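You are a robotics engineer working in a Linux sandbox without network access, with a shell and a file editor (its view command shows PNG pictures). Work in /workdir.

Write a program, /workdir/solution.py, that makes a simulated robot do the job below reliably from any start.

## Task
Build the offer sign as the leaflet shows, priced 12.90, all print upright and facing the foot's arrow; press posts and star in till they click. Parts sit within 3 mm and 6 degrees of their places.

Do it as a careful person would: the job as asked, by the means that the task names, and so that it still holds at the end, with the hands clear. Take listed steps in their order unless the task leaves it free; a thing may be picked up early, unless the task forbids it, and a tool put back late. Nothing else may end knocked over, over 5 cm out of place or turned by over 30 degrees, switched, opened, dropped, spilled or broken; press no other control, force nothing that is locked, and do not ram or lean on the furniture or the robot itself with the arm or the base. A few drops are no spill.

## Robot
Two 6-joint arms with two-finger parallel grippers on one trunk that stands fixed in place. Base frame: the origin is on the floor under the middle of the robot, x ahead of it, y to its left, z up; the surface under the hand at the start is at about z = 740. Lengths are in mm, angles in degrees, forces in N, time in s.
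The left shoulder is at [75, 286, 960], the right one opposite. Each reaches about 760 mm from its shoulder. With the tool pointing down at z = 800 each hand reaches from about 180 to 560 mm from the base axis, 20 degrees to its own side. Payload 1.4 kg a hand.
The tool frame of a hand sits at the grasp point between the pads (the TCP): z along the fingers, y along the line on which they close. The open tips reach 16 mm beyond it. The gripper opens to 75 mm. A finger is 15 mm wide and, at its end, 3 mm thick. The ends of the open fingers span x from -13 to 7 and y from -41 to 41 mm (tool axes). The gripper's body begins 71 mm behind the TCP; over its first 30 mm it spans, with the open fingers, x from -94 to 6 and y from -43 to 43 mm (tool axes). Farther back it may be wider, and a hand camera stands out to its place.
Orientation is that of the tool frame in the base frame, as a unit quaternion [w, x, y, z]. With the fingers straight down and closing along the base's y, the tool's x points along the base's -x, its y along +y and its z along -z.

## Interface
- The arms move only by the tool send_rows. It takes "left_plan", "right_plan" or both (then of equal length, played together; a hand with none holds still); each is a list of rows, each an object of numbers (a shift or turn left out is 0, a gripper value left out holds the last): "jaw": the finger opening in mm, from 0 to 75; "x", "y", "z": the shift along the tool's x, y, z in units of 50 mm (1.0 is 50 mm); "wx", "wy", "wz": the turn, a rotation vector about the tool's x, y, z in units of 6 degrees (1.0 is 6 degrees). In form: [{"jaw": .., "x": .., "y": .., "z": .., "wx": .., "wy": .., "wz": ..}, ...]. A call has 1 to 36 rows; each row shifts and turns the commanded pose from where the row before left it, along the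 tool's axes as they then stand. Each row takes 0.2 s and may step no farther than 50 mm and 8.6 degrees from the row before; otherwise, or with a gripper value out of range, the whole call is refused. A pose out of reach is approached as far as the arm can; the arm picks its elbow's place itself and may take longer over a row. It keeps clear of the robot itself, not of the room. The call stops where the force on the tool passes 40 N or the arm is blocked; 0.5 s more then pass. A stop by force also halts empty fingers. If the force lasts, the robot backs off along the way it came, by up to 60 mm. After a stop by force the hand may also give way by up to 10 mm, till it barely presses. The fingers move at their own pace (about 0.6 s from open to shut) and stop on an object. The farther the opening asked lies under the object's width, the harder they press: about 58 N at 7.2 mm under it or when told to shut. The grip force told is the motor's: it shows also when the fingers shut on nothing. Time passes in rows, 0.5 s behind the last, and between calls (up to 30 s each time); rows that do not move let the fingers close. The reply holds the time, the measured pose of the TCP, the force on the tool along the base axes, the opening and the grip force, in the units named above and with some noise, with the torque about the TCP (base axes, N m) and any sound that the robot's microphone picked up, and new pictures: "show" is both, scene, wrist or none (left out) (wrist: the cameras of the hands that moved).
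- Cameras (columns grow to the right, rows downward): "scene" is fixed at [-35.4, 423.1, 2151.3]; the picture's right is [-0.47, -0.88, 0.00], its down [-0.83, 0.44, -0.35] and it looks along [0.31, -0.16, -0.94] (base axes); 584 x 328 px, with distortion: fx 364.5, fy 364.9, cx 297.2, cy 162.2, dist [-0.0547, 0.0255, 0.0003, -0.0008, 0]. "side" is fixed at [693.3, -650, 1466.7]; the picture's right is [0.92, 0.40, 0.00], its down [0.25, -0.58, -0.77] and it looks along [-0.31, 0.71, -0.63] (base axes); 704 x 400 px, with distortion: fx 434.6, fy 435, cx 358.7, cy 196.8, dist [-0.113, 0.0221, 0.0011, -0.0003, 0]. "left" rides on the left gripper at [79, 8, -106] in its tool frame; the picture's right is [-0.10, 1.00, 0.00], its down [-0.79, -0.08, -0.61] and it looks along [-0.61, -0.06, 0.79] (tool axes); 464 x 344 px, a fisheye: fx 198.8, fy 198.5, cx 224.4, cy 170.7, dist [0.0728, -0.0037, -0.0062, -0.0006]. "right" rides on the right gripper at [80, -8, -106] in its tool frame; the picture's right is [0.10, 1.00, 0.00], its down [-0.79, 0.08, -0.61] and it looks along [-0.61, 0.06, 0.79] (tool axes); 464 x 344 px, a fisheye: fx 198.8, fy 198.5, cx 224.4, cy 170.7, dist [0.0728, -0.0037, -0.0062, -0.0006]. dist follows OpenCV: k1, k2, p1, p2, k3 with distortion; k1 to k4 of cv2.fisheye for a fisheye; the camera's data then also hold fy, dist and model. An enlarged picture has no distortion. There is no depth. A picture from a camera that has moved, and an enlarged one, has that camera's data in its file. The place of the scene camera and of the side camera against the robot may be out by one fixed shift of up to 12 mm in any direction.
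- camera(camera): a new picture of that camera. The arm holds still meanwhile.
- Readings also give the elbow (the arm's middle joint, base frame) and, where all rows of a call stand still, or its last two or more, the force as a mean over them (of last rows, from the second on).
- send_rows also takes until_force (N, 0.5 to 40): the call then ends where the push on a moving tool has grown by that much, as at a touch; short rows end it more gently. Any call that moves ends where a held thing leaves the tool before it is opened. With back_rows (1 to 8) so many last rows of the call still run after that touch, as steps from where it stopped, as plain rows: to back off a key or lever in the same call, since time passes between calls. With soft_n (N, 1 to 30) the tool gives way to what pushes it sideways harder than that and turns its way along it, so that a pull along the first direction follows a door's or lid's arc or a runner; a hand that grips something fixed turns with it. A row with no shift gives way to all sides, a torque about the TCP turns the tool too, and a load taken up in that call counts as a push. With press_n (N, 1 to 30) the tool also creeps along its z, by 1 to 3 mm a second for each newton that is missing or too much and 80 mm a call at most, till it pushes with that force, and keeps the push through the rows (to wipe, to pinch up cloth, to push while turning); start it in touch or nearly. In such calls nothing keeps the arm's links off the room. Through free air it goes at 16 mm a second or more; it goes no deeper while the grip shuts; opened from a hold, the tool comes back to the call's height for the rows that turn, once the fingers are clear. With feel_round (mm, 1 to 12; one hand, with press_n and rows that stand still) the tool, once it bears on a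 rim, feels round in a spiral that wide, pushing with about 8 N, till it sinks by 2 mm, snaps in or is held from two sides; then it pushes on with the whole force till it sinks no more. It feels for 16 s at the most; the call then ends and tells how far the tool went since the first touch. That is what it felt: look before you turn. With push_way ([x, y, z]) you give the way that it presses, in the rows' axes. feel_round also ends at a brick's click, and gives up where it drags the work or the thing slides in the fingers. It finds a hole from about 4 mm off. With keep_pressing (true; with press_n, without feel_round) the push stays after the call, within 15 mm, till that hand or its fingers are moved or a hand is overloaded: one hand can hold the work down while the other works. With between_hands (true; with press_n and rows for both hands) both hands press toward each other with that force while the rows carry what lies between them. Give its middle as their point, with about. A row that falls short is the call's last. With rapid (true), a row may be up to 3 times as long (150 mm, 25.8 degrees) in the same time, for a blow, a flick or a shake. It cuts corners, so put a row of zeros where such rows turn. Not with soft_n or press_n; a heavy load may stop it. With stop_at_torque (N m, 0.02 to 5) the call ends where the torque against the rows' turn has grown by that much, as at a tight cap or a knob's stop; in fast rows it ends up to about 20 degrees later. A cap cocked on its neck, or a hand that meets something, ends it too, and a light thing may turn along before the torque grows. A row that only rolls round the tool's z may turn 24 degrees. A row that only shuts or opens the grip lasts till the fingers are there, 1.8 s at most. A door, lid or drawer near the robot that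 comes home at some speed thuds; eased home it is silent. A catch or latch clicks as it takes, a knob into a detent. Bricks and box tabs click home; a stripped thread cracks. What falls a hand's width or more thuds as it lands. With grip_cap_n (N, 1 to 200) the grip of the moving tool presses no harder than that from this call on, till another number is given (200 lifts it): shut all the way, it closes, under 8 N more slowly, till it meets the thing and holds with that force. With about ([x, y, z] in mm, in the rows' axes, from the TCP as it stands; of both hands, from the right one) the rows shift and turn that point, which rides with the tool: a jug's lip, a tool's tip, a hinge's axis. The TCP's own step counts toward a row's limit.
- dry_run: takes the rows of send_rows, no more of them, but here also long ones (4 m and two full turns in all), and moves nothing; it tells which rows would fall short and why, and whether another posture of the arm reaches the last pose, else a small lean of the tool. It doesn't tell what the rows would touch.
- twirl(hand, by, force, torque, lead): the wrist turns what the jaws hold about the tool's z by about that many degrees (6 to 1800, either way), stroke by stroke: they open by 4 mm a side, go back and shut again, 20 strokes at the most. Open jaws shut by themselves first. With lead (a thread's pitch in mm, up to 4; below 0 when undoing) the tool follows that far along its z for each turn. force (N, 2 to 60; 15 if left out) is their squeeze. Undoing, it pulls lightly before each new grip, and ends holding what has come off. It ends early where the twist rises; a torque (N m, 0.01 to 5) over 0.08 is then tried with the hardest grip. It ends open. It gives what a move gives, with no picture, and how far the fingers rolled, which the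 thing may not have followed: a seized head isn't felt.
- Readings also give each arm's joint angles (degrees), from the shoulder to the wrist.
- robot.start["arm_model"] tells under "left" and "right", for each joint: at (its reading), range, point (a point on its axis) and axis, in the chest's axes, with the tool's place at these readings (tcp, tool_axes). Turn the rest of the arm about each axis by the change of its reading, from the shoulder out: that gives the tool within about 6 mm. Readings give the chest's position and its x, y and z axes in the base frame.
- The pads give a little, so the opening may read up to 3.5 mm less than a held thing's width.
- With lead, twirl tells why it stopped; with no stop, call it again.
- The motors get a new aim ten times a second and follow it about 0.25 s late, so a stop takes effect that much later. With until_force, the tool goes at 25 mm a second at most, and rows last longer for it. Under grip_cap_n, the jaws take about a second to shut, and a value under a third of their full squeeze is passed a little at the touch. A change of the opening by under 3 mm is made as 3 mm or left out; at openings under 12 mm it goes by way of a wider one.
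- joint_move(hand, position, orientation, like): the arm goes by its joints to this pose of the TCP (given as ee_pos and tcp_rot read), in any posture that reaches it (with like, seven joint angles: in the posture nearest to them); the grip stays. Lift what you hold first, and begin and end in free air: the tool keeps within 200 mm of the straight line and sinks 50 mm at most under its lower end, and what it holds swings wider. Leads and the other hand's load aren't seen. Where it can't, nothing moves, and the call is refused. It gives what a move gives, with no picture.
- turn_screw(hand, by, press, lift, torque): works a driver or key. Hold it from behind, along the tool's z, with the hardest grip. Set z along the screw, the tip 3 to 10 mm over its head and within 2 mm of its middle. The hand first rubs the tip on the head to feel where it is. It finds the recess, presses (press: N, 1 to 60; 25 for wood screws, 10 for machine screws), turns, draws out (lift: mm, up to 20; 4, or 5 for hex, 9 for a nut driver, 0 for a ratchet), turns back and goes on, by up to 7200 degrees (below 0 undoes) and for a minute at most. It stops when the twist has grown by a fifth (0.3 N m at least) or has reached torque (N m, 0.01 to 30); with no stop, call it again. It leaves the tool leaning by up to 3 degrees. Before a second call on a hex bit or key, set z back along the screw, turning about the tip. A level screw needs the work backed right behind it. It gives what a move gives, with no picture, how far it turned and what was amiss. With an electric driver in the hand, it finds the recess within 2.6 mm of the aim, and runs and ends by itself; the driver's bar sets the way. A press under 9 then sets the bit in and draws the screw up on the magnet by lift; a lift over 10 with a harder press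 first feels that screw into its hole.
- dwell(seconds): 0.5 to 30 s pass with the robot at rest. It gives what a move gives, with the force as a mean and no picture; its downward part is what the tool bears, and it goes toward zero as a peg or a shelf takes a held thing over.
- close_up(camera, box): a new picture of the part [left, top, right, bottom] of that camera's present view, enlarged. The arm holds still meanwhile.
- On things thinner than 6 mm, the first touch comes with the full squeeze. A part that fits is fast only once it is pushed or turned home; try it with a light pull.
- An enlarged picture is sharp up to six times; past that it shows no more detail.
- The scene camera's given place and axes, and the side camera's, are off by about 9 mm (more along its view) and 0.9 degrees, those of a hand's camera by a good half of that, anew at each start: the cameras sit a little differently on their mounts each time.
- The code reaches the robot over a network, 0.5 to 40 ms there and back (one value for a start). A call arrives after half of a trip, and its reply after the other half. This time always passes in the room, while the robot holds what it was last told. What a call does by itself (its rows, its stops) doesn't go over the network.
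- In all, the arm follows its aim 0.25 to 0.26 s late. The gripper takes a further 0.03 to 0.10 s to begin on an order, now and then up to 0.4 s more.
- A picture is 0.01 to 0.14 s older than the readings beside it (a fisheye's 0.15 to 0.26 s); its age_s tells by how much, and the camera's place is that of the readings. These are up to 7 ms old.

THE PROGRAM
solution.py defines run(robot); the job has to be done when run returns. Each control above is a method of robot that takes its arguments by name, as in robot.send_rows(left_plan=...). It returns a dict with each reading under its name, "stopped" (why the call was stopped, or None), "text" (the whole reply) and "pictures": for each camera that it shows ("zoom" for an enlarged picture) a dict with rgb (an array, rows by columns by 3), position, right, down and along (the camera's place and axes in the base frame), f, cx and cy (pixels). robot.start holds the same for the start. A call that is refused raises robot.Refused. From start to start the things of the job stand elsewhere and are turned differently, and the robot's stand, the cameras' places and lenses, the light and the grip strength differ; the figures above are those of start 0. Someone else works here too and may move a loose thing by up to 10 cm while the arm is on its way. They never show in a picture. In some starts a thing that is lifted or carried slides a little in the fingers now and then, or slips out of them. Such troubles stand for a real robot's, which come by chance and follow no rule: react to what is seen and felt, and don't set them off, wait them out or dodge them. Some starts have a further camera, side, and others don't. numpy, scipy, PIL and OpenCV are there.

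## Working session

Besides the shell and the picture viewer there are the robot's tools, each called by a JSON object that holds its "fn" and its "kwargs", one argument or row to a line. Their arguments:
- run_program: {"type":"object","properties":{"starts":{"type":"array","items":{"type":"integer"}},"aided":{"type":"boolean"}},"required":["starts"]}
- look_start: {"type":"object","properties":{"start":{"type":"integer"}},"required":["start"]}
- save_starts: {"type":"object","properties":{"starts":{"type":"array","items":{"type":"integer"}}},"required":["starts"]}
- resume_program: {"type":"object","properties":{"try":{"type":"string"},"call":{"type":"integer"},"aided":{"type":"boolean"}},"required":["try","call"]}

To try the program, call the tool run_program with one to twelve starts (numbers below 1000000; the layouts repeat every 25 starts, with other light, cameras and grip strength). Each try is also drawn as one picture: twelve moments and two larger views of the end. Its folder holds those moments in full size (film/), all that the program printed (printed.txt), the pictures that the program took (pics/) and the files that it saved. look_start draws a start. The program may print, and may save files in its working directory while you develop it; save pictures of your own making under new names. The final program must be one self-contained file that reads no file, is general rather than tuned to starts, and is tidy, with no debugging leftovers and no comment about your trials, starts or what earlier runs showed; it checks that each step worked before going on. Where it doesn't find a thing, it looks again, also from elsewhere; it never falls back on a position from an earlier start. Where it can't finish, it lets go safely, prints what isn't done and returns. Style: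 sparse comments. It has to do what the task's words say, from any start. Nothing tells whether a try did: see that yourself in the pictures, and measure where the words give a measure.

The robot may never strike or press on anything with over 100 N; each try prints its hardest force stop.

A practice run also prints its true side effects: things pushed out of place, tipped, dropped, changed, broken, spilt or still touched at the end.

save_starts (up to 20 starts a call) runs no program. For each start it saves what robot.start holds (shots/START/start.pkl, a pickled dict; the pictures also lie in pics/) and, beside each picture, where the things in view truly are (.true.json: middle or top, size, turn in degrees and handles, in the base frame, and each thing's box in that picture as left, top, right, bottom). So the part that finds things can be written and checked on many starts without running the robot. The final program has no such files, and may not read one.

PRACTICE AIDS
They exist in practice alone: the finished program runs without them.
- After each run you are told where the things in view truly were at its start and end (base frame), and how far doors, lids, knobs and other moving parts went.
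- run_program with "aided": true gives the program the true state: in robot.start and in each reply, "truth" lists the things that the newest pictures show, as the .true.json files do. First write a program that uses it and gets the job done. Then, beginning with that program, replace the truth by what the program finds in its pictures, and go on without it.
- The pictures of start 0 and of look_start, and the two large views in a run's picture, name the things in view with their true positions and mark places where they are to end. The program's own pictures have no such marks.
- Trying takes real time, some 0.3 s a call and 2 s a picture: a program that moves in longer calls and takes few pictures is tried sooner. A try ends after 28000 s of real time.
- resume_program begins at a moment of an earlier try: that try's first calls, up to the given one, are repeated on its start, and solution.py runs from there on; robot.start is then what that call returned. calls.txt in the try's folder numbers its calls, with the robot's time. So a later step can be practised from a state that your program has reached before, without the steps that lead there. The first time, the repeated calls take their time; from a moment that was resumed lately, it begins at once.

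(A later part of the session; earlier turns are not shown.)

```bash
cd /workdir && cat src/f_cell.py src/g_plan.py
```

```text
# ---------------------------------------------------------------- the work place: pictures, clearance, routes

def lens_curve(lens):
    """Distances from the axis in a pinhole picture and, for each, in this camera's own."""
    k = lens['dist']
    if lens.get('model') == 'fisheye':
        t = np.linspace(0, 1.45, 300)
        return np.tan(t), t * np.polyval([k[3], k[2], k[1], k[0], 1], t ** 2)
    r = np.linspace(0, 1.2, 300)
    return r, r * np.polyval([k[1], k[0], 1], r ** 2)


def rescale(xy, source, target):
    r = np.linalg.norm(xy, axis=-1, keepdims=True) + 1e-9
    return xy / r * np.interp(r, source, target)


def zoom_box(lens, points, least):
    """The box of the camera's picture whose enlargement shows these points (in the camera's axes)."""
    xy = np.clip(points[:, :2] / np.maximum(points[:, 2:], 10), -1.5, 1.5)
    middle, half = (xy.max(0) + xy.min(0)) / 2, np.maximum(np.ptp(xy, axis=0) / 2, least)
    want = np.array([middle - half, middle + half])
    straight, bent = lens_curve(lens)
    centre, size = np.array([lens['cx'], lens['cy']]), np.array(lens['rgb'].shape[1::-1])
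    box = rescale(want, straight, bent)
    for _ in range(6):
        got = rescale(np.array(list(itertools.product(*box.T))), bent, straight)
        box = box + rescale(want, straight, bent) - rescale(np.array([got.min(0), got.max(0)]), straight, bent)
    low, high = box * lens['f'] + centre
    low = np.clip(np.floor(low), 0, size - 12)
    return [int(v) for v in (*low, *np.clip(np.ceil(high), low + 12, size))]


def around(point, radius):
    return np.asarray(point, float) + radius * np.r_[np.eye(3), -np.eye(3)]


def outline(*frames):
    return np.concatenate([apply(f.pose, np.concatenate(f.shape.corners)) for f in frames])


def box_gap(P, M, boxes):
    local = apply(inv(M), P).astype(np.float32)
    gaps = []
    for middle, half in boxes:
        x, y, z = (np.abs(local - middle.astype(np.float32)) - half.astype(np.float32)).T
        outside = np.sqrt(np.maximum(x, 0) ** 2 + np.maximum(y, 0) ** 2 + np.maximum(z, 0) ** 2)
        gaps.append(outside + np.minimum(np.maximum(np.maximum(x, y), z), 0))
    return np.min(gaps, axis=0)


def gaps(P, r, things, reach=60, floor=TABLE):
    """For each set of balls, the room between them and the table and things; the larger balls get a wider berth."""
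    points = P.reshape(-1, 3).astype(np.float32)
    gap = points[:, 2] - floor
    for thing in things:
        corners = outline(thing)
        near = np.flatnonzero(np.all((points > corners.min(0) - reach - 50) & (points < corners.max(0) + reach + 50), axis=1))
        if len(near):
            gap[near] = np.minimum(gap[near], box_gap(points[near], thing.pose, thing.shape.boxes))
    return np.minimum((gap.reshape(P.shape[:-1]) - np.where(r > 12.5, r * 1.2, r)).min(-1), reach)


def hand_gaps(poses, opening, things, least=0):
    balls = hand_beads(opening)
    balls = balls[balls[:, 3] > least]
    return gaps(spread(poses, balls), balls[:, 3], things, 15)


def apart(P, r, Q, s):
    """For each set of balls, the least gap to any of the other sets."""
    mine, theirs = [(radii > 7) | (np.arange(len(radii)) % 6 == 0) for radii in (r, s)]
    between = cdist(P[:, mine].reshape(-1, 3), Q[:, theirs].reshape(-1, 3)) - np.tile(s[theirs], len(Q))
    return (between.min(1).reshape(len(P), -1) - r[mine]).min(1) - 12


STAND = Frame('stand', np.eye(4), Shape().block(-130, 164, -500, 500, 600, 861).block(-130, 125, -400, 400, 861, 895)
              .block(-200, 10, -70, 70, 895, 1800))
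PARK = np.array([75, -35, 125, 70, 0, 0])


class Cell:
    """The robot and what is known to stand round it."""

    def __init__(self, robot):
        self.robot, self.belief, self.things, self.clicks = robot, Belief(), [], 0
        self.rng = np.random.default_rng(1)
        self.left, self.right = self.arms = Arm(self, 'left'), Arm(self, 'right')
        self.lens = robot.start['pictures']['scene']
        self.camera = Frame('scene', camera_pose(self.lens))
        self.belief.loosen(self.camera, (9, 9, 12, 0.9, 0.9, 0.9))

    def call(self, name, **arguments):
        reply = getattr(self.robot, name)(**arguments)
        if 'left_ee_pos' in reply:
            for arm in self.arms:
                arm.read(reply)
        self.clicks += any(sound in str(reply.get('heard')) for sound in ('snap', 'click'))
        return reply

    def other(self, arm):
        return self.left if arm is self.right else self.right

    def hands(self):
        return [f for arm in self.arms for f in (arm.hand, *arm.fingers)]

    def family(self, thing):
        return [thing] + [t for t in self.things if thing in t.chain()[1:]]

    def without(self, *things):
        return [t for t in self.things if t not in things]

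    def picture(self, eye, points):
        """An enlarged view of these points, from a hand's camera or (with the cell as eye) from the scene camera."""
        box = zoom_box(eye.lens, apply(inv(eye.camera.pose), points), 0.08 if eye is self else 0.17)
        return View(self.call('close_up', camera=eye.camera.name, box=box)['pictures']['zoom'], eye.camera)

    def fit(self, jobs, tries=500):
        return Fit(self.belief, jobs, self.things + self.hands(), tries)

    def clearance(self, arm, q, opening=None, load=None, things=None, alone=False):
        """For each posture, the room round the arm and its load."""
        P, r = arm.balls(q, opening, load)
        gap = gaps(P, r, (self.without(arm.held) if things is None else things) + [STAND])
        upper, hand = arm.links(np.atleast_2d(q))[1], (r > 12.5) & (r < 35)
        spine = np.concatenate([spread(upper, beads((0, 0, 0), (0, 0, 180), 30)), upper[:, None, :3, 3] - [0, 0, 40]], axis=1)
        gap = np.minimum(gap, (np.linalg.norm(P[:, hand, None] - spine[:, None], axis=-1).min(2) - r[hand]).min(1) - 50)
        other = self.other(arm)
        return gap if alone else np.minimum(gap, apart(P, r, *other.balls(other.q)))

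    def route(self, arm, goal, opening=None, margin=22):
        """Postures that lead to the goal clear of everything, or None."""
        def space(q):
            return self.clearance(arm, q, opening, arm.load())

        def distance(a, b):
            return np.linalg.norm((a - b) * [7, 7, 5, 3, 3, 2], axis=-1)

        ends = np.array([arm.q, goal])
        tight = np.minimum(space(ends), margin) - 1.5

        def free(a, b):
            q = np.linspace(a, b, int(distance(a, b) / 14) + 2)
            return np.all(space(q) > np.minimum((tight[:, None] + 0.15 * distance(q, ends[:, None])).min(0), margin))

        if free(*ends):
            return [goal]
        hands = arm.links(ends)[-1]
        raised = np.concatenate([arm.posture(shift(z=z) @ hands) for z in (30, 60, 100, 150)])
        for count in (150, 500):
            mix = self.rng.uniform(0, 1, (count, 1))
            loose = ends[0] * mix + ends[1] * (1 - mix) + self.rng.normal([0, -14, -4, -8, 0, 0], [14, 18, 18, 22, 18, 18], (count, 6))
            loose = np.clip(loose, LOW, HIGH)
            nodes = np.r_[ends, raised[room(raised) > -1], loose[space(loose) > margin]]
            cost, checked = distance(nodes[:, None], nodes) + 30, set()
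            for _ in range(count):
                previous = dijkstra(cost, indices=1, return_predecessors=True)[1]
                path = [0]
                while path[-1] not in (1, -9999):
                    path.append(previous[path[-1]])
                if path[-1] != 1:
                    break
                for a, b in zip(path, path[1:]):
                    if (a, b) not in checked and not free(nodes[a], nodes[b]):
                        cost[a, b] = cost[b, a] = 0
                        break
                    checked.add((a, b))
                else:
                    return list(nodes[path[1:]])
        return None

    def travel(self, arm, goal, jaw=None):
        arm.resync()
        path = self.route(arm, goal, None if jaw is None else max(jaw, arm.opening))
        if path is None:
            raise Trouble(f'the {arm.side} arm found no free way')
        arm.follow(path, jaw=jaw, rest=2)

    def glide(self, arm, G, speed=14.0, **options):
        """Moves the hand straight to a pose."""
        here = arm.hand.pose
        count = int(norm(delta(here, G)) / 8) + 1
        path = arm.posture(np.array([blend(here, G, t) for t in np.arange(1, count + 1) / count]))
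        arm.follow(np.clip(path, LOW - 2, HIGH + 2), speed, **options)

    def settle(self, arm, G, tolerance=1.0, point=(0, 0, 0), tries=8):
        """Nudges the joints until a point of the hand lies where it does at G; tells how far off it stays."""
        for attempt in range(tries + 1):
            miss = norm((apply(G, point) - apply(arm.hand.pose, point)) * [1, 1, 0.6])
            change = arm.posture(G) - arm.q
            if (miss < tolerance and np.abs(change[3:]).max() < 1.0) or attempt == tries:
                return miss
            hang = arm.hang(arm.q)
            lead = arm.lead() - hang
            slack = np.sign(change) * np.clip(0.7 * FRICTION - np.sign(change) * lead, 0, 1.2 * FRICTION)
            arm.send([arm.q + hang + np.clip(lead + 0.7 * change + slack * (np.abs(change) > 0.2), -2.5, 2.5)])

    def park(self, arm):
        goal = PARK * [1 if arm is self.left else -1, 1, 1, 1, 1, 1]
        if np.abs(arm.q - goal).max() > 5:
            self.travel(arm, goal)

    def viewpoints(self, arm, points, ways, busy=None):
        """Postures, the best first, in which the camera sees the points from about one of these directions.

        busy: postures that the other arm is going to take."""
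        middle, count = (points.max(0) + points.min(0)) / 2, 4000
        ways = np.array(ways) / np.linalg.norm(ways, axis=1)[:, None]
        d = ways[self.rng.integers(len(ways), size=count)] + self.rng.normal(0, 0.45, (count, 3))
        d /= np.linalg.norm(d, axis=1)[:, None]
        stretch = self.rng.uniform(1, 2.2, count)
        side = cross(d, self.rng.normal(size=(count, 3)))
        side /= np.linalg.norm(side, axis=1)[:, None]
        C = np.tile(np.eye(4), (count, 1, 1))
        C[:, :3] = np.dstack([side, cross(side, d), -d, middle + d * stretch[:, None] * max(140, 0.7 * norm(np.ptp(points, axis=0)))])
        q = arm.posture(C @ spin(0, self.rng.uniform(-36, -18, count)) @ inv(arm.camera.local))
        merit = (d @ ways.T).max(1) - 0.2 * stretch - 0.001 * np.abs(q - arm.q).sum(1) / 2
        order = [k for k in np.argsort(-merit) if room(q[k]) > 3 and d[k, 2] > 0.1][:120]
        if not order:
            return []
        other = self.other(arm)
        Q, s = other.balls(other.q if busy is None else np.vstack([other.q, busy]))
        safe = (self.clearance(arm, q[order], load=arm.load(), alone=True) > 30) & (apart(*arm.balls(q[order]), Q, s) > 30)
        for k in np.array(order)[safe]:
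            eye = C[k, :3, 3]
            length = np.linalg.norm(points - eye, axis=1)
            depth = cast(eye, (points - eye) / length[:, None], self.things + [other.hand, *other.fingers])[0]
            blocked = (cdist(np.linspace(eye, middle, 12), Q[0][s > 16]) - s[s > 16]).min() < 5
            merit[k] -= 0.7 * np.mean(depth < length - 25) + blocked
        return list(q[sorted(np.array(order)[safe], key=lambda k: -merit[k])])

    def face(self, arm, points, ways, busy=None):
        """Takes the arm to a viewpoint, if it finds one."""
        for q in self.viewpoints(arm, points, ways, busy)[:3]:
            if self.route(arm, q):
                self.travel(arm, q)
                return True
        return False
# ---------------------------------------------------------------- how to take each part and bring it to its seat

PAD = np.array([-1.0, 0, 8])
SPARE = 18


def grips(xs, zs, pitches, yaws=(0, 180)):
    """Hand poses, in a part's axes, that bring the middle of the pads to these places."""
    return many(lambda x, z, pitch, yaw: tool((x, 0, z), yaw, pitch) @ shift(*-PAD), xs, zs, pitches, yaws)


def width_in(grip, size):
    return float(np.round(np.abs(grip[:2, 1]) @ size))


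class Kind(NamedTuple):
    grips: np.ndarray
    size: tuple  # between the pads, along x and y
    end: tuple  # half sizes of the end that enters
    lean: tuple  # how far one corner of that end is dipped to lead the way, along x and y
    aside: tuple  # how far from the walls that corner is set down
    rolls: tuple  # how far askew the fingers may take it, if it stands out of reach otherwise
    weight: float
    clicks: bool = False


ROLLS = (0, -3, 3, -6, 6, -9, 9, -13, 13)
POST_KIND = Kind(grips([0], (70, 95, 120, 145, 172), (0, 30, 45, 60, 75), (0, 90, 180, 270)), (24, 18), (12, 9), (6, 8), (4, 4), (0,), 1.6, True)
SLAT_KIND = Kind(grips((-40, -20, 0, 20, 40), [32], range(-40, 41, 10)), (0, 5), (99.5, 0), (2.5, 0), (2.5, 0), ROLLS, 0.5)
CASSETTE_KIND = SLAT_KIND._replace(grips=grips(range(-10, 31, 5), [14], range(-15, 16, 5), [180]), size=(0, 18), weight=0.9)
CASSETTE_KIND = CASSETTE_KIND._replace(grips=np.r_[CASSETTE_KIND.grips, turn(z=180) @ CASSETTE_KIND.grips])
TILE_KIND = Kind(grips((-6, 0, 6), [56], range(-40, 41, 10)), (0, 5), (19, 2.5), (6, 10), (4, 2.6), ROLLS, 0.1)
RAIL_KIND = Kind(grips((-30, 0, 30), [12.5], range(-30, 31, 10)), (0, 22), (0, 0), (0, 0), (0, 0), range(-28, 29, 4), 1.0)
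STAR_KIND = Kind(grips([0], (52, 64), range(-60, 61, 10)), (0, 5), (15, 2.5), (7, 10), (4, 2.6), ROLLS, 0.2, True)


def leaned(kind, corner, height, aside=1.0, lean=1.0):
    """A part's pose over the mouth that it enters, with the leading corner at this height."""
    (x, y), (along, across) = corner * kind.aside * aside, corner * kind.lean * lean
    return shift(-x, -y, height) @ turn(-across, along, about=np.r_[corner * kind.end, 0])


def ease(degrees):
    """The worth of being this far from the joints' limits."""
    return np.where(degrees < -1, -np.inf, np.minimum(degrees, 14) / 2 - 1.5 * np.maximum(4 - degrees, 0))


def leeway(gap):
    """The worth of a gap round the hand."""
    return np.where(gap < 1, -np.inf, np.minimum(gap, 10) / 2 - np.maximum(4 - gap, 0))


def backed(G, distance, along_fingers):
    return G @ shift(z=-distance) if along_fingers else shift(z=distance) @ G


class Way(NamedTuple):
    merit: float
    arm: Arm
    take: np.ndarray  # the hand in the part's axes as it takes it
    grip: np.ndarray  # and as it holds it
    seat: np.ndarray  # the part in the foot's axes
    corner: np.ndarray
    short: float  # how far over the seat the hand has to stop


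class Step:
    """One part's place in the sign, and every way in which a hand can put it there."""

    def __init__(self, part, kind, seats, mouth, built):
        self.part, self.kind, self.seats, self.depth = part, kind, seats, mouth - seats[0][2, 3]
        self.sideways, self.done = kind is POST_KIND, False
        corners = np.array(list(itertools.product(*[(-1.0, 1.0) if lean else (0.0,) for lean in kind.lean])))
        alone = [Frame('part', flat(0, 0, 0, TABLE + 300), part.shape)]
        heights = np.r_[0:48:3, 48:self.depth:10]
        self.rows, self.keys, self.values = [], [], []
        for seat, (index, grip) in itertools.product(seats, enumerate(kind.grips)):
            opening, S = width_in(grip, kind.size) + 12, flat(0, 0, 0) @ seat
            own = hand_gaps(alone[0].pose @ grip, opening, alone, 12.5)
            down = hand_gaps(many(lambda z: S @ shift(z=z) @ grip, heights[heights <= self.depth]), opening, built)
            first = np.flatnonzero(np.r_[True, down < min(down[-1], 4)])[-1]
            if own < 2 or down[-1] < 1 or heights[first] > (40 if self.depth > 100 else 0):
                continue
            for corner in corners:
                keys = np.array([S @ shift(z=self.depth) @ leaned(kind, corner, z) @ grip for z in (25, -3)]
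                                + [S @ shift(z=heights[first]) @ grip])
                gap = min(hand_gaps(keys, opening, built).min(), down[first:].min(), own + 2)
                self.rows.append((index, seat, corner, heights[first]))
                self.keys.append(shift(z=-TABLE) @ keys)
                self.values.append(leeway(gap) - 0.1 * heights[first])
        self.keys, self.indices = np.array(self.keys), np.array([row[0] for row in self.rows])
        pads, pitches = spread(kind.grips, PAD[None])[:, 0], np.arccos(-kind.grips[:, 2, 2]) / DEG
        self.values = self.values - (0.03 * pitches + 0.03 * np.abs(pads[:, 0]) + 0.03 * pads[:, 2])[self.indices]

    def takes(self, cell, arm, ignore=()):
        """For each grip, how well this arm can take the part where it stands, and the hand's pose for it."""
        kind, here = self.kind, self.part.pose
        takes = np.array([[turn(x=roll, about=apply(grip, PAD)) @ grip for roll in kind.rolls] for grip in kind.grips])
        G = here @ takes
        q = arm.posture(np.stack([G, backed(G, 40, self.sideways), shift(z=25) @ G], axis=2))
        rolls = np.abs(kind.rolls)
        merit = ease(room(q).min(-1) + 3) - (0.15 * rolls if kind is RAIL_KIND else 0.5 * rolls + 0.05 * rolls ** 2)
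        things, worth, best = cell.without(self.part, *ignore), np.full(len(takes), -np.inf), merit.argmax(1)
        for k, grip in enumerate(kind.grips):
            for r in np.argsort(-merit[k])[:5]:
                if merit[k, r] + 5 > worth[k]:
                    gap = cell.clearance(arm, q[k, r], width_in(grip, kind.size) + SPARE, things=things, alone=True).min()
                    if merit[k, r] + leeway(gap) > worth[k]:
                        worth[k], best[k] = merit[k, r] + leeway(gap), r
        return worth, takes[np.arange(len(best)), best]

    def merits(self, arm, taking, feet):
        """For each pose of the foot, the merit of each row."""
        static = self.values + taking[self.indices]
        merits, rows = np.full((len(feet), len(static)), -np.inf), np.flatnonzero(np.isfinite(static))
        for k in range(0, len(feet) if len(rows) else 0, 100):
            q = arm.posture(feet[k:k + 100, None, None] @ self.keys[rows][:, ::2])
            merits[k:k + 100, rows] = static[rows] + ease(room(q).min(-1))
        return merits

    def best(self, cell, foot, offers, things):
        """The best way that is also clear of these things, given each arm's takes; or None."""
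        ways = []
        for arm, (taking, takes) in offers.items():
            merits = self.merits(arm, taking, foot[None])[0]
            for k in np.argsort(-merits)[:40]:
                if np.isfinite(merits[k]) and (not ways or merits[k] + 5 > max(way.merit for way in ways)):
                    index, seat, corner, short = self.rows[k]
                    gap = cell.clearance(arm, arm.posture(foot @ self.keys[k]), 30, things=things, alone=True).min()
                    ways.append(Way(merits[k] + leeway(gap / 2), arm, takes[index], self.kind.grips[index], seat, corner, short))
        return max((way for way in ways if np.isfinite(way.merit)), key=lambda way: way.merit, default=None)


# ---------------------------------------------------------------- sliding the foot to where both arms can work on it

SLIDING_FORCE = 11.5
SOLE = np.array(list(itertools.product(span(105, 5), span(30, 3), [0])))
SOCKET_GRIPS = grips((-SOCKET_X, SOCKET_X), [22.5], (-12, 0, 12, 24, 36, 48), (0, 90, 180, 270))
SOCKET_SIZE = (36, 30)


def footprint(shape):
    middle, half = shape.boxes[0]
    x, y = np.meshgrid(span(half[0], 2 + int(half[0] / 8)), span(half[1], 2 + int(half[1] / 8)))
    edge = (np.abs(x) == half[0]) | (np.abs(y) == half[1]) | (half[1] > 20) & (np.abs(x) % 40 < 8)
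    return np.c_[x[edge], y[edge], np.full(edge.sum(), 9.0)]


def ground_gaps(poses, shape, things, table):
    """For a thing lying in each of these poses, the room to the other things and to the table's edge."""
    P = spread(poses, footprint(shape))
    gap = inset(table, P) + 12
    for thing in things:
        if thing.parent is None:
            gap = np.minimum(gap, box_gap(P.reshape(-1, 3), thing.pose, thing.shape.boxes[:1]).reshape(gap.shape))
    return gap.min(-1)


def planar(M):
    return np.r_[M[:2, 3], yaw_of(M)]


def effort(a, b):
    return np.hypot(np.linalg.norm((a - b)[..., :2], axis=-1), 2.0 * wrap(a - b)[..., 2])


def slide(*places):
    """Poses along straight stretches between places on the table."""
    path = [places[0]]
    for goal in places[1:]:
        d = np.r_[(goal - path[-1])[:2], wrap(goal[2] - path[-1][2])]
        path += list(path[-1] + d * np.linspace(0, 1, int(effort(goal, path[-1]) / 8) + 2)[1:, None])
    return np.array([flat(*p) for p in path])


def sliding_strain(arm, q, F, onward):
    """The joints' lead that overcomes the foot's friction on its way from one pose to the next."""
    P = apply(F, SOLE)
    v = apply(onward, SOLE) - P
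    forces = SLIDING_FORCE * v / (np.linalg.norm(v, axis=1)[:, None] + 1e-6) / len(P)
    return arm.strain(forces.sum(0), F[:3, 3], cross(P - F[:3, 3], forces).sum(0) / 1000, q)


def best_stroke(cell, path, things):
    """The arm and grip on a socket that take the foot farthest along a path, and how far."""
    best = (-np.inf, None, None, 0)
    for arm in cell.arms:
        Q = arm.posture(path[None] @ SOCKET_GRIPS[:, None])
        above = arm.posture(shift(z=45) @ path[0] @ SOCKET_GRIPS)
        for grip, q, over in zip(SOCKET_GRIPS, Q, above):
            count = np.argmin(np.r_[room(q) > 3, False]) if room(over) > 0 else 0
            bonus = 2 * min(0.95, -grip[2, 2])
            if count > 1 and count + bonus > best[0]:
                aims = q[:count - 1] + [sliding_strain(arm, *a) for a in zip(q[:count - 1], path, path[1:])]
                gap = cell.clearance(arm, q[:count], width_in(grip, SOCKET_SIZE) + 20, things=things, alone=True)
                free = (room(aims) > -5) & (gaps(*arm.balls(aims), [STAND], floor=0) > 0)
                count = np.argmin(np.r_[np.r_[True, free] & (gap > 6), False])
                if count > 1 and count + bonus > best[0]:
                    best = (count + bonus, arm, grip, count)
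    return best[1:]


def slide_path(cell, foot, goal, things, table):
    """A clear path for the foot that the arms can take it along, or None."""
    start = planar(foot.pose)
    middles = np.array(list(itertools.product(range(300, 700, 45), range(-180, 271, 45), start[2] + np.arange(0, 360, 25.7))))
    middles = middles[np.argsort(effort(start, middles) + effort(middles, goal))][:500]
    least = min(ground_gaps(foot.pose, FOOT, things, table) - 2, 18)
    paths = itertools.chain([slide(start, goal)], (slide(start, middle, goal) for middle in middles))
    clear = (p for p in paths if np.all(ground_gaps(p, FOOT, things, table) > np.minimum(least + np.arange(len(p)) / 2, 18)))
    for path in itertools.islice(clear, 50):
        rest = path
        for _ in range(4):
            count = best_stroke(cell, rest, things)[2]
            if count == len(rest):
                return path
            if count < 4:
                break
            rest = rest[count - 2:]
    return None


def foot_places(cell, foot, steps, things, table, ignore):
    """Places for the foot, the best first, at which every part can be brought to its seat."""
    places = np.array([planar(foot.pose)] + list(itertools.product(range(270, 520, 25), range(-150, 226, 25), range(0, 360, 10))))
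    feet = np.array([flat(*p) for p in places])
    gap = ground_gaps(feet, FOOT, things, table)
    loss = 0.03 * effort(places, places[0]) + 0.05 * np.maximum(70 - gap, 0) + np.where(gap < 22, np.inf, 0)
    offers = {step: {arm: step.takes(cell, arm, ignore) for arm in cell.arms} for step in steps}
    for step in steps[::-1]:
        alive = np.flatnonzero(loss < np.inf)
        merit = np.max([step.merits(arm, taking, feet[alive]).max(1) for arm, (taking, _) in offers[step].items()], axis=0)
        if np.isfinite(merit).any():
            loss[alive] += (merit.max() - merit) ** 2 / 4
            loss[loss > loss.min() + 60] = np.inf
    order = []
    for k in np.argsort(loss)[:np.isfinite(loss).sum()]:
        if len(order) < 40 and np.all(effort(places[order], places[k]) > 28):
            order.append(k)
    for step in steps:
        ways = [step.best(cell, feet[k], offers[step], things) for k in order]
        merit = np.array([way.merit if way else -40 for way in ways])
        loss[order] += (merit.max(initial=-40) - merit) ** 2 / 8
    return places[sorted(order, key=lambda k: loss[k])]
```

```bash
cd /workdir && cat src/h_job.py src/i_build.py
```

```text
# ---------------------------------------------------------------- keeping track of the things

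PRICE = '1290'
NAME_Z, CASSETTE_Z, HEADER_Z, RAIL_Z = 34.0, 76.0, 152.0, SOCKET_FLOOR + POST_TOP
POCKET_FLOOR, SLOT_FLOOR = CASSETTE_Z + 12, RAIL_Z + 6
SURVEY = np.array([[-4, -9, 106, 63, 0, 0], [-30, 14, 72, 74, 14, 55], [-8, 3, 89, 72, -18, -58], [-36, 14, 80, 50, 0, -3]])
BANDS = ((-520, -60), (-150, 300), (200, 660))
UNKNOWN = Frame('unknown', shift(z=TABLE), Shape().block(180, 900, -600, 700, 0, 215))
LOOSE, SEATED = np.array([1, 1, 0, 0, 0, 0.3]), np.array([0.4, 0.4, 0.3, 0.8, 0.5, 0.4])


class Stock(Cell):
    def __init__(self, robot):
        super().__init__(robot)
        self.leaflet, self.foot = Frame('leaflet', np.eye(4), LEAFLET), Frame('foot', np.eye(4), FOOT)
        self.rail, self.cassette = Frame('top rail', np.eye(4), RAIL), Frame('price cassette', np.eye(4), CASSETTE)
        slats, tiles, posts = self.blocks = [Frame(name + ' block', np.eye(4), shape) for name, shape in
                                             (('slat', SLAT_BLOCK), ('tile', TILE_BLOCK), ('post', POST_BLOCK))]
        self.name, self.header, self.star = [Frame(name, shift(0, y, 8), shape, slats) for name, y, shape in
                                             (('name slat', 0, NAME), ('header slat', 55, HEADER), ('star', -55, STAR))]
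        self.tiles = [Frame('tile', shift(x, y, 8), TILE, tiles) for y in (-32, 32) for x in (-70, 0, 70)]
        self.posts = [Frame('post', shift(x, 0, 8), POST, posts) for x in (-40, 40)]
        self.missing = [self.leaflet, self.foot, *self.blocks, self.rail, self.cassette,
                        self.name, self.header, self.star, *self.tiles, *self.posts]
        for part in self.missing[7:]:
            self.belief.loosen(part, SEATED)
        self.things, self.table, self.seats = [UNKNOWN], None, {}

    def overview(self):
        for arm in self.arms:
            self.park(arm)
        return [self.picture(self, np.array(list(itertools.product((180, 880), band, (TABLE, TABLE + 60))))) for band in BANDS]

    def panorama(self, arm):
        return self.picture(arm, apply(arm.camera.pose, [(-110, -110, 100), (110, 30, 100)]))

    def search(self, views):
        """Looks in these views for the things that are missing."""
        plan = Plan(views, self.hands())
        for thing in [t for t in self.missing if t.parent is None]:
            family = [t for t in self.missing if thing in t.chain()]
            found = plan.find(family, [t for t in self.without(UNKNOWN) if t.parent is None])
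            if found is not None:
                either_way = thing in (self.cassette, self.rail, *self.blocks[1:])
                thing.local = found @ turn(z=180) if either_way and found[0, 1] < 0 else found
                self.belief.loosen(thing, 40 * LOOSE, keep=0)
                self.things, self.missing = self.things + family, [t for t in self.missing if t not in family]
        if not self.missing:
            self.things = self.without(UNKNOWN)
        fit = self.fit([(view, self.without(UNKNOWN)) for view in views], tries=0)
        fit.accept()
        trace(fit, 'search')

    def tour(self, arm):
        """Lets a hand's camera see the table from several postures, which also shows where the hand truly is."""
        side = 1 if arm is self.left else -1
        for q in SURVEY * [side, 1, 1, 1, side, side]:
            if self.route(arm, q):
                self.travel(arm, q)
                view = self.panorama(arm)
                fit = self.fit([(view, self.without(UNKNOWN))], 1500)
                trace(fit, 'tour')
                fit.accept() if fit.support(*self.things) > 0.3 else fit.undo()
                if self.missing:
                    self.search([view])
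        self.park(arm)

    def survey(self):
        views = self.overview()
        self.search(views)
        for arm in self.arms:
            view = self.picture(arm, apply(arm.hand.pose, [(5, 62, -50), (5, -62, -50), (-30, 0, 35)]))
            fit = self.fit([(view, arm.fingers)], 1500)
            trace(fit, 'mount')
            fit.accept()
            self.tour(arm)
        if self.missing:
            raise Trouble('not found: ' + ', '.join(t.name for t in self.missing))
        self.table = Plan(views, self.hands()).table()

    def read_tiles(self):
        """Which tile shows which figure."""
        block, figures = self.blocks[1], {}
        points = outline(*self.tiles)
        for way in ((0, -1, 1), (0.5, -1, 1.5), (-0.5, -1, 0.8)):
            for arm in sorted(self.arms, key=lambda arm: norm(arm.base[:3, 3] - block.pose[:3, 3])):
                if self.face(arm, points, [block.pose[:3, :3] @ way]):
                    view = self.picture(arm, points)
                    fit = self.fit([(view, self.family(block))])
                    trace(fit, 'tiles')
                    fit.accept()
                    figures.update({read_figure(view, tile.pose): tile for tile in self.tiles})
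                    self.park(arm)
                    break
            if set(PRICE) <= set(figures):
                return figures
        raise Trouble('the figures of the price were not all found')

    def list_steps(self, figures):
        def both(x, z):
            return [shift(x, 0, z), shift(x, 0, z) @ turn(z=180)]

        listed = [(post, POST_KIND, both(x, SOCKET_FLOOR), SOCKET_TOP) for post, x in zip(self.posts, (-SOCKET_X, SOCKET_X))]
        listed += [(self.name, SLAT_KIND, [shift(z=NAME_Z)], RAIL_Z), (self.cassette, CASSETTE_KIND, [shift(z=CASSETTE_Z)], RAIL_Z)]
        listed += [(figures[f], TILE_KIND, [shift(x, 0, POCKET_FLOOR)], CASSETTE_Z + 24) for f, x in zip(PRICE, POCKETS)]
        listed += [(self.header, SLAT_KIND, [shift(z=HEADER_Z)], RAIL_Z), (self.rail, RAIL_KIND, both(0, RAIL_Z), RAIL_Z + 12),
                   (self.star, STAR_KIND, [shift(z=SLOT_FLOOR)], RAIL_Z + 18)]
        built, self.steps = [Frame('foot', flat(0, 0, 0), FOOT)], []
        for part, kind, seats, mouth in listed:
            self.steps.append(Step(part, kind, seats, mouth, built))
            built = built + [Frame(part.name, flat(0, 0, 0) @ seats[0], part.shape)]
# ---------------------------------------------------------------- the job

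IN_HAND, SLIP = np.array([1.5, 0.25, 1.5, 0.3, 1.0, 0.3]), np.array([2, 0.1, 2, 0.1, 1.5, 0.1])


class Job(Stock):
    def look(self, eyes, points, *subjects, tag=''):
        """Fits what these cameras see round the points, provided that each group of subjects is there."""
        fit = self.fit([(self.picture(eye, points), self.things) for eye in eyes])
        trace(fit, tag)
        for group in subjects:
            if fit.support(*group) < 0.3:
                fit.undo()
                raise Trouble(f'the {group[0].name} is not where it was')
        fit.accept()

    def grasp(self, arm, thing, grip, width, sideways=False):
        """Shuts the hand on a thing, at a pose given in the thing's axes."""
        def goal(back=0):
            return backed(thing.pose @ grip, back, sideways)

        self.travel(arm, np.clip(arm.posture(goal(40)), LOW, HIGH), jaw=width + SPARE)
        self.look([arm], around(apply(goal(), PAD), 110), self.family(thing.chain()[-1]), tag='near')
        self.glide(arm, goal(24), rest=3)
        self.look([arm], around(apply(goal(), PAD), 45), [thing], tag='close')
        self.settle(arm, goal(24), 2.5, PAD, 3)
        self.glide(arm, goal(), 6, free=False)
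        self.settle(arm, goal(), 1.2, PAD, 3)
        log('grasp miss', delta(goal(), arm.hand.pose))
        arm.hold(3, jaw=0)
        log('shut', arm.opening, delta(goal(), arm.hand.pose))
        if abs(arm.opening - width + 0.7) > 2:
            raise Trouble(f'the {thing.name} is not between the fingers')

    def release(self, arm, extra=12, sideways=False, back=40):
        arm.weight = 0.0
        arm.relax()
        G = arm.hand.pose
        if arm.held:
            arm.held.attach(None)
            arm.held = None
        arm.hold(3, jaw=min(arm.opening + extra, 75))
        self.settle(arm, G, 3, PAD, 2)
        self.glide(arm, backed(G, back, sideways), 8, free=False, rest=2)

    def drag(self, arm, grip, path):
        """Slides the foot along a path, held by a socket."""
        foot = self.foot
        self.grasp(arm, foot, grip, width_in(grip, SOCKET_SIZE))
        foot.attach(arm.hand)
        arm.held = foot
        for attempt in range(3):
            path = path if attempt == 0 else slide(planar(foot.pose), planar(path[-1]))
            q = arm.posture(path @ inv(foot.local))
            strains = np.array([sliding_strain(arm, *a) for a in zip(q, path, path[1:])])
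            arm.bear(0.7 * strains[0], 4, 0)
            arm.play(q[1:], (1 + GIVE) * strains, 2)
            arm.relax()
            log('drag', planar(foot.pose), planar(path[-1]), 'tilt %.1f z %.1f' % (tilt_of(foot.pose), foot.pose[2, 3]), arm.force)
            if effort(planar(foot.pose), planar(path[-1])) < 10:
                break
        self.release(arm, SPARE)
        foot.local = flat(*planar(foot.pose))
        self.belief.loosen(foot, 7 * LOOSE, keep=0)
        self.glide(arm, shift(z=40) @ arm.hand.pose, rest=3)
        self.look([arm], outline(foot), [foot], tag='foot')
        log('foot', planar(foot.pose), truths().get('sign foot', [{}])[0].get('centre'))

    def place_foot(self):
        foot, things = self.foot, self.without(self.foot, self.rail)
        for goal in foot_places(self, foot, self.steps, things, self.table, [foot])[:12]:
            path = slide_path(self, foot, goal, things, self.table)
            if path is not None:
                break
        else:
            raise Trouble('there is no way to bring the foot within reach')
        log('foot goal', goal)
        for _ in range(8):
            if effort(planar(foot.pose), goal) < 15:
                return
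            path = slide_path(self, foot, goal, things, self.table)
            if path is None:
                raise Trouble('the foot has no free way')
            self.clear_way(path)
            arm, grip, count = best_stroke(self, path, self.without(foot))
            if arm is None:
                raise Trouble('the foot is out of reach')
            self.park(self.other(arm))
            self.drag(arm, grip, path[:count])

    def clear_way(self, path):
        """Lays the rail aside if it is in the way of the foot or of the work round it."""
        rail, step = self.rail, self.steps[-2]
        swept = [Frame('foot', M, FOOT) for M in path[::-2]]
        if ground_gaps(rail.pose, RAIL, swept, self.table - [0, 0, 99]) > 15 and ground_gaps(rail.pose, RAIL, swept[:1], self.table - [0, 0, 99]) > 35:
            return
        places = many(flat, range(220, 700, 20), range(-500, 560, 20), range(0, 360, 20))
        places = places[inset(self.table, spread(places, footprint(RAIL)[::6])).min(1) > 15]
        gap = ground_gaps(places, RAIL, self.without(rail), self.table)
        places, gap = places[gap > 20], gap[gap > 20]
        gap = np.minimum(gap, ground_gaps(places, RAIL, swept, self.table) - 5)
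        gap = np.minimum(gap, ground_gaps(places, RAIL, swept[:1], self.table) - 25)
        places, gap = places[gap > 15], gap[gap > 15]
        options = []
        for arm in self.arms:
            taking, takes = step.takes(self, arm)
            for k in np.argsort(-taking)[:3]:
                q = arm.posture(np.stack([places @ takes[k], shift(z=40) @ places @ takes[k]], axis=1))
                merit = taking[k] + ease(room(q).min(1)) + np.minimum(gap, 60) / 8 - np.abs(q[:, 0] - arm.posture(rail.pose @ takes[k])).sum(1) / 100
                merit -= 0.2 * np.arccos(-takes[k][2, 2]) / DEG
                options += [(merit[i] + leeway(self.clearance(arm, q[i], 40, things=self.without(rail), alone=True).min() / 2), arm, takes[k], places[i])
                            for i in np.argsort(-merit)[:20]]
        merit, arm, grip, place = max(options, key=lambda option: option[0], default=(-np.inf, None, None, None))
        if not np.isfinite(merit):
            raise Trouble('there is no room to lay the rail aside')
        log('rail to', planar(place), arm.side, merit)
        self.park(self.other(arm))
        self.pick(arm, step, grip, grip)
        self.travel(arm, arm.posture(shift(z=25) @ place @ inv(rail.local)))
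        self.glide(arm, shift(z=-3) @ place @ inv(rail.local), 6, free=False)
        self.release(arm, SPARE)
        rail.local = flat(*planar(rail.pose))
        self.belief.loosen(rail, 5 * LOOSE, keep=0)
        self.look([arm], outline(rail), [rail], tag='rail')

    def pick(self, arm, step, take, grip):
        part = step.part
        self.grasp(arm, part, take, width_in(grip, step.kind.size), step.sideways)
        rise = shift(z=45) @ arm.hand.pose
        off = delta(take, inv(part.pose) @ arm.hand.pose) * [1, 0, 1, 0, 1, 0]
        part.parent, part.local, arm.held = arm.hand, inv(grip @ step_(off)), part
        self.belief.loosen(part, np.abs(np.kron(np.eye(2), grip[:3, :3])) @ IN_HAND, keep=0)
        arm.weight = step.kind.weight
        arm.bear(0, 2, 0)
        self.glide(arm, rise, 6, free=False, rest=3)
        log('lifted', arm.opening, delta(rise, arm.hand.pose))
        self.look([arm], outline(part), [part], tag='held')
        log('in hand', delta(inv(grip), part.local))

    def choose(self, step):
        offers = {arm: step.takes(self, arm) for arm in self.arms}
        way = step.best(self, self.foot.pose, offers, [t for t in self.without(step.part) if self.foot not in t.chain()])
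        if way is None:
            raise Trouble(f'no hand can bring the {step.part.name} to its seat')
        p = apply(way.grip, PAD)
        log("==", step.part.name, way.arm.side, 'm%.0f x%.0f z%.0f yaw%.0f p%.0f r%.0f s%.0f' % (way.merit, p[0], p[2], np.degrees(np.arctan2(-way.grip[0, 1], way.grip[1, 1])),
            np.degrees(np.arccos(-way.grip[2, 2])), norm(delta(way.take, way.grip)[3:]), way.short), way.corner)
        return way

    def mouth(self, step, way):
        """The part's pose as its end is level with the mouth that it enters."""
        host = self.host(step)
        return host.pose @ inv(self.seats.get(host, np.eye(4))) @ way.seat @ shift(z=step.depth)

    def host(self, step):
        return self.cassette if step.kind is TILE_KIND else self.rail if step.kind is STAR_KIND else self.foot

    def over(self, step, way, height, aside=1.0, lean=1.0, twist=0.0):
        """The hand's pose that holds the part over its mouth."""
        swing = turn(z=twist, about=np.r_[way.corner * step.kind.end, 0])
        return self.mouth(step, way) @ swing @ leaned(step.kind, way.corner, height, aside, lean) @ inv(step.part.local)

    def sunk(self, step, way):
        """How far the part is in its mouth."""
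        return -(inv(self.mouth(step, way)) @ step.part.pose)[2, 3]

    def watch(self, step, way):
        """Brings the other hand's camera to bear on the mouth; tells the points to look at and the cameras that see them."""
        arm, part, watcher = way.arm, step.part, self.other(way.arm)
        half = np.maximum(part.shape.boxes[0][1] * [1, 1, 0], 18) + 12
        points = apply(self.mouth(step, way), half * np.array(list(itertools.product((-1, 1), repeat=3))))
        busy = arm.posture(self.over(step, way, way.short - step.depth, 0, 0))
        side = arm.hand.pose[:3, 1] * [1, 1, 0]
        return [arm] + [watcher] * self.face(watcher, points, [side + 0.55 * EZ, -side + 0.55 * EZ], busy), points

    def hover(self, step, way, eyes, points):
        """Brings the part's leading corner just over the mouth."""
        arm, part = way.arm, step.part
        self.belief.loosen(part, np.abs(np.kron(np.eye(2), way.grip[:3, :3])) @ SLIP)
        self.look(eyes, np.r_[points, outline(part)], [part], self.family(self.foot), tag='hover')
        for _ in range(3):
            tip = apply(part.local, np.r_[way.corner * step.kind.end, 0])
            self.glide(arm, self.over(step, way, 6), 5, free=False)
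            miss = self.settle(arm, self.over(step, way, 6), 0.8, tip, 5)
            arm.hold(2)
            before = self.tipstate(step, way)
            self.look(eyes, points, [part], tag='mouth')
            off = apply(arm.hand.pose, tip) - apply(self.over(step, way, 6), tip)
            log('hover miss %.1f' % miss, 'seen', self.tipstate(step, way) - before, 'at', self.tipstate(step, way), 'in hand', delta(inv(way.grip), part.local))
            if norm(off[:2]) < 1.5:
                break

    def guide(self, step, way, *stages):
        """Leads the part through stages: rows, height, share of the way aside and of the lean, twist, pull to the corner, push down."""
        arm, M = way.arm, self.mouth(step, way)
        rows = np.concatenate([np.linspace(a[1:], b[1:], b[0] + 1)[1:] for a, b in zip(stages, stages[1:])])
        G = np.array([self.over(step, way, *row[:4]) for row in rows])
        q, tip = arm.posture(G), spread(G @ step.part.local, np.r_[way.corner * step.kind.end, 0] * rows[-1, 2:3] * [[1]])[:, 0]
        forces = np.c_[rows[:, 4:5] * way.corner, -rows[:, 5]] @ M[:3, :3].T
        arm.play(q, arm.strain(forces, tip, q=q))
        log('   guide', stages[-1], self.tipstate(step, way))

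    def tipstate(self, step, way):
        c = np.r_[way.corner * step.kind.end, 0]
        D = inv(self.mouth(step, way)) @ step.part.pose
        return np.r_[apply(D, c) - c, rotvec(D[:3, :3])]

    def enter(self, step, way):
        """Sets the leading corner into the mouth, draws it to the walls and stands the part up; tells if it went in."""
        stages = [(0, 6, 1, 1, 0, 0, 0), (6, -3, 1, 1, 0, 0, 0), (3, -3, 1, 1, 0, 0, 2), (6, -4, 0, 1, 0, 1, 2.5), (8, -7, 0, 0, 0, 1, 2.5)]
        if step.part.shape.boxes[0][1][0] > 50:
            stages = [(0, 6, 1, 1, 0, 0, 0), (6, -5, 1, 1, 0, 0, 0), (5, -5, 0, 1, 0, 0.8, 0), (8, -8, 0, 0, 0, 0.8, 1)]
        for a, b in zip(stages, stages[1:]):
            self.guide(step, way, a, b)
            snap(self, 'enter')
        for twist in (1.5, -1.5, 3, -3):
            if self.sunk(step, way) > 5:
                break
            self.guide(step, way, (0, -8, 0, 0, 0, 0.8, 2), (4, -8, 0, 0, twist, 0.8, 2), (4, -8, 0, 0, 0, 0, 2))
            snap(self, 'twist')
        return self.sunk(step, way) > 5

    def press(self, step, way):
        clicks = self.clicks
        for force in (8, 13, 17, 20, 23, 26):
            way.arm.bear(way.arm.strain(-force * EZ, step.part.pose[:3, 3]), 3)
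            log('   press', force, way.arm.force, self.tipstate(step, way))
            if self.clicks > clicks:
                return True
        return False

    def mount(self, step, way):
        arm, part = way.arm, step.part
        self.travel(arm, arm.posture(self.over(step, way, 25)))
        eyes, points = self.watch(step, way)
        DBG['eyes'] = eyes, points
        for attempt in range(4):
            self.hover(step, way, eyes, points)
            checkpoint(self, 'hover%d' % self.steps.index(step), dict(figs=self.figures, way=tuple(way), eyes=eyes, points=points))
            if self.enter(step, way):
                break
            arm.relax()
            self.glide(arm, shift(z=15) @ arm.hand.pose, 5, free=False)
        else:
            raise Trouble(f'the {part.name} does not go in')
        start, end = -self.sunk(step, way), way.short - step.depth
        self.guide(step, way, (0, start, 0, 0, 0, 0, 1), (3 + int(abs(end - start) / 6), end, 0, 0, 0, 0, 0.5),
                   (3, end, 0, 0, 0, 0, 0 if way.short else 3))
        snap(self, 'down')
        if step.kind.clicks and not self.press(step, way):
            raise Trouble(f'the {part.name} does not click')
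        self.release(arm, 12, step.sideways, 40 if step.sideways else 25)
        host = self.host(step)
        part.parent, part.local = host, inv(self.seats.get(host, np.eye(4))) @ way.seat
        self.seats[part] = way.seat
        self.belief.loosen(part, SEATED / 8 if step.kind.clicks else SEATED, keep=0)
        self.look(eyes, outline(part), [part], tag='seated')
        log('seated', delta(way.seat, inv(self.foot.pose) @ part.pose))

    def do(self, step):
        way = self.choose(step)
        self.park(self.other(way.arm))
        self.pick(way.arm, step, way.take, way.grip)
        self.mount(step, way)
        step.done = True


step_ = step
```

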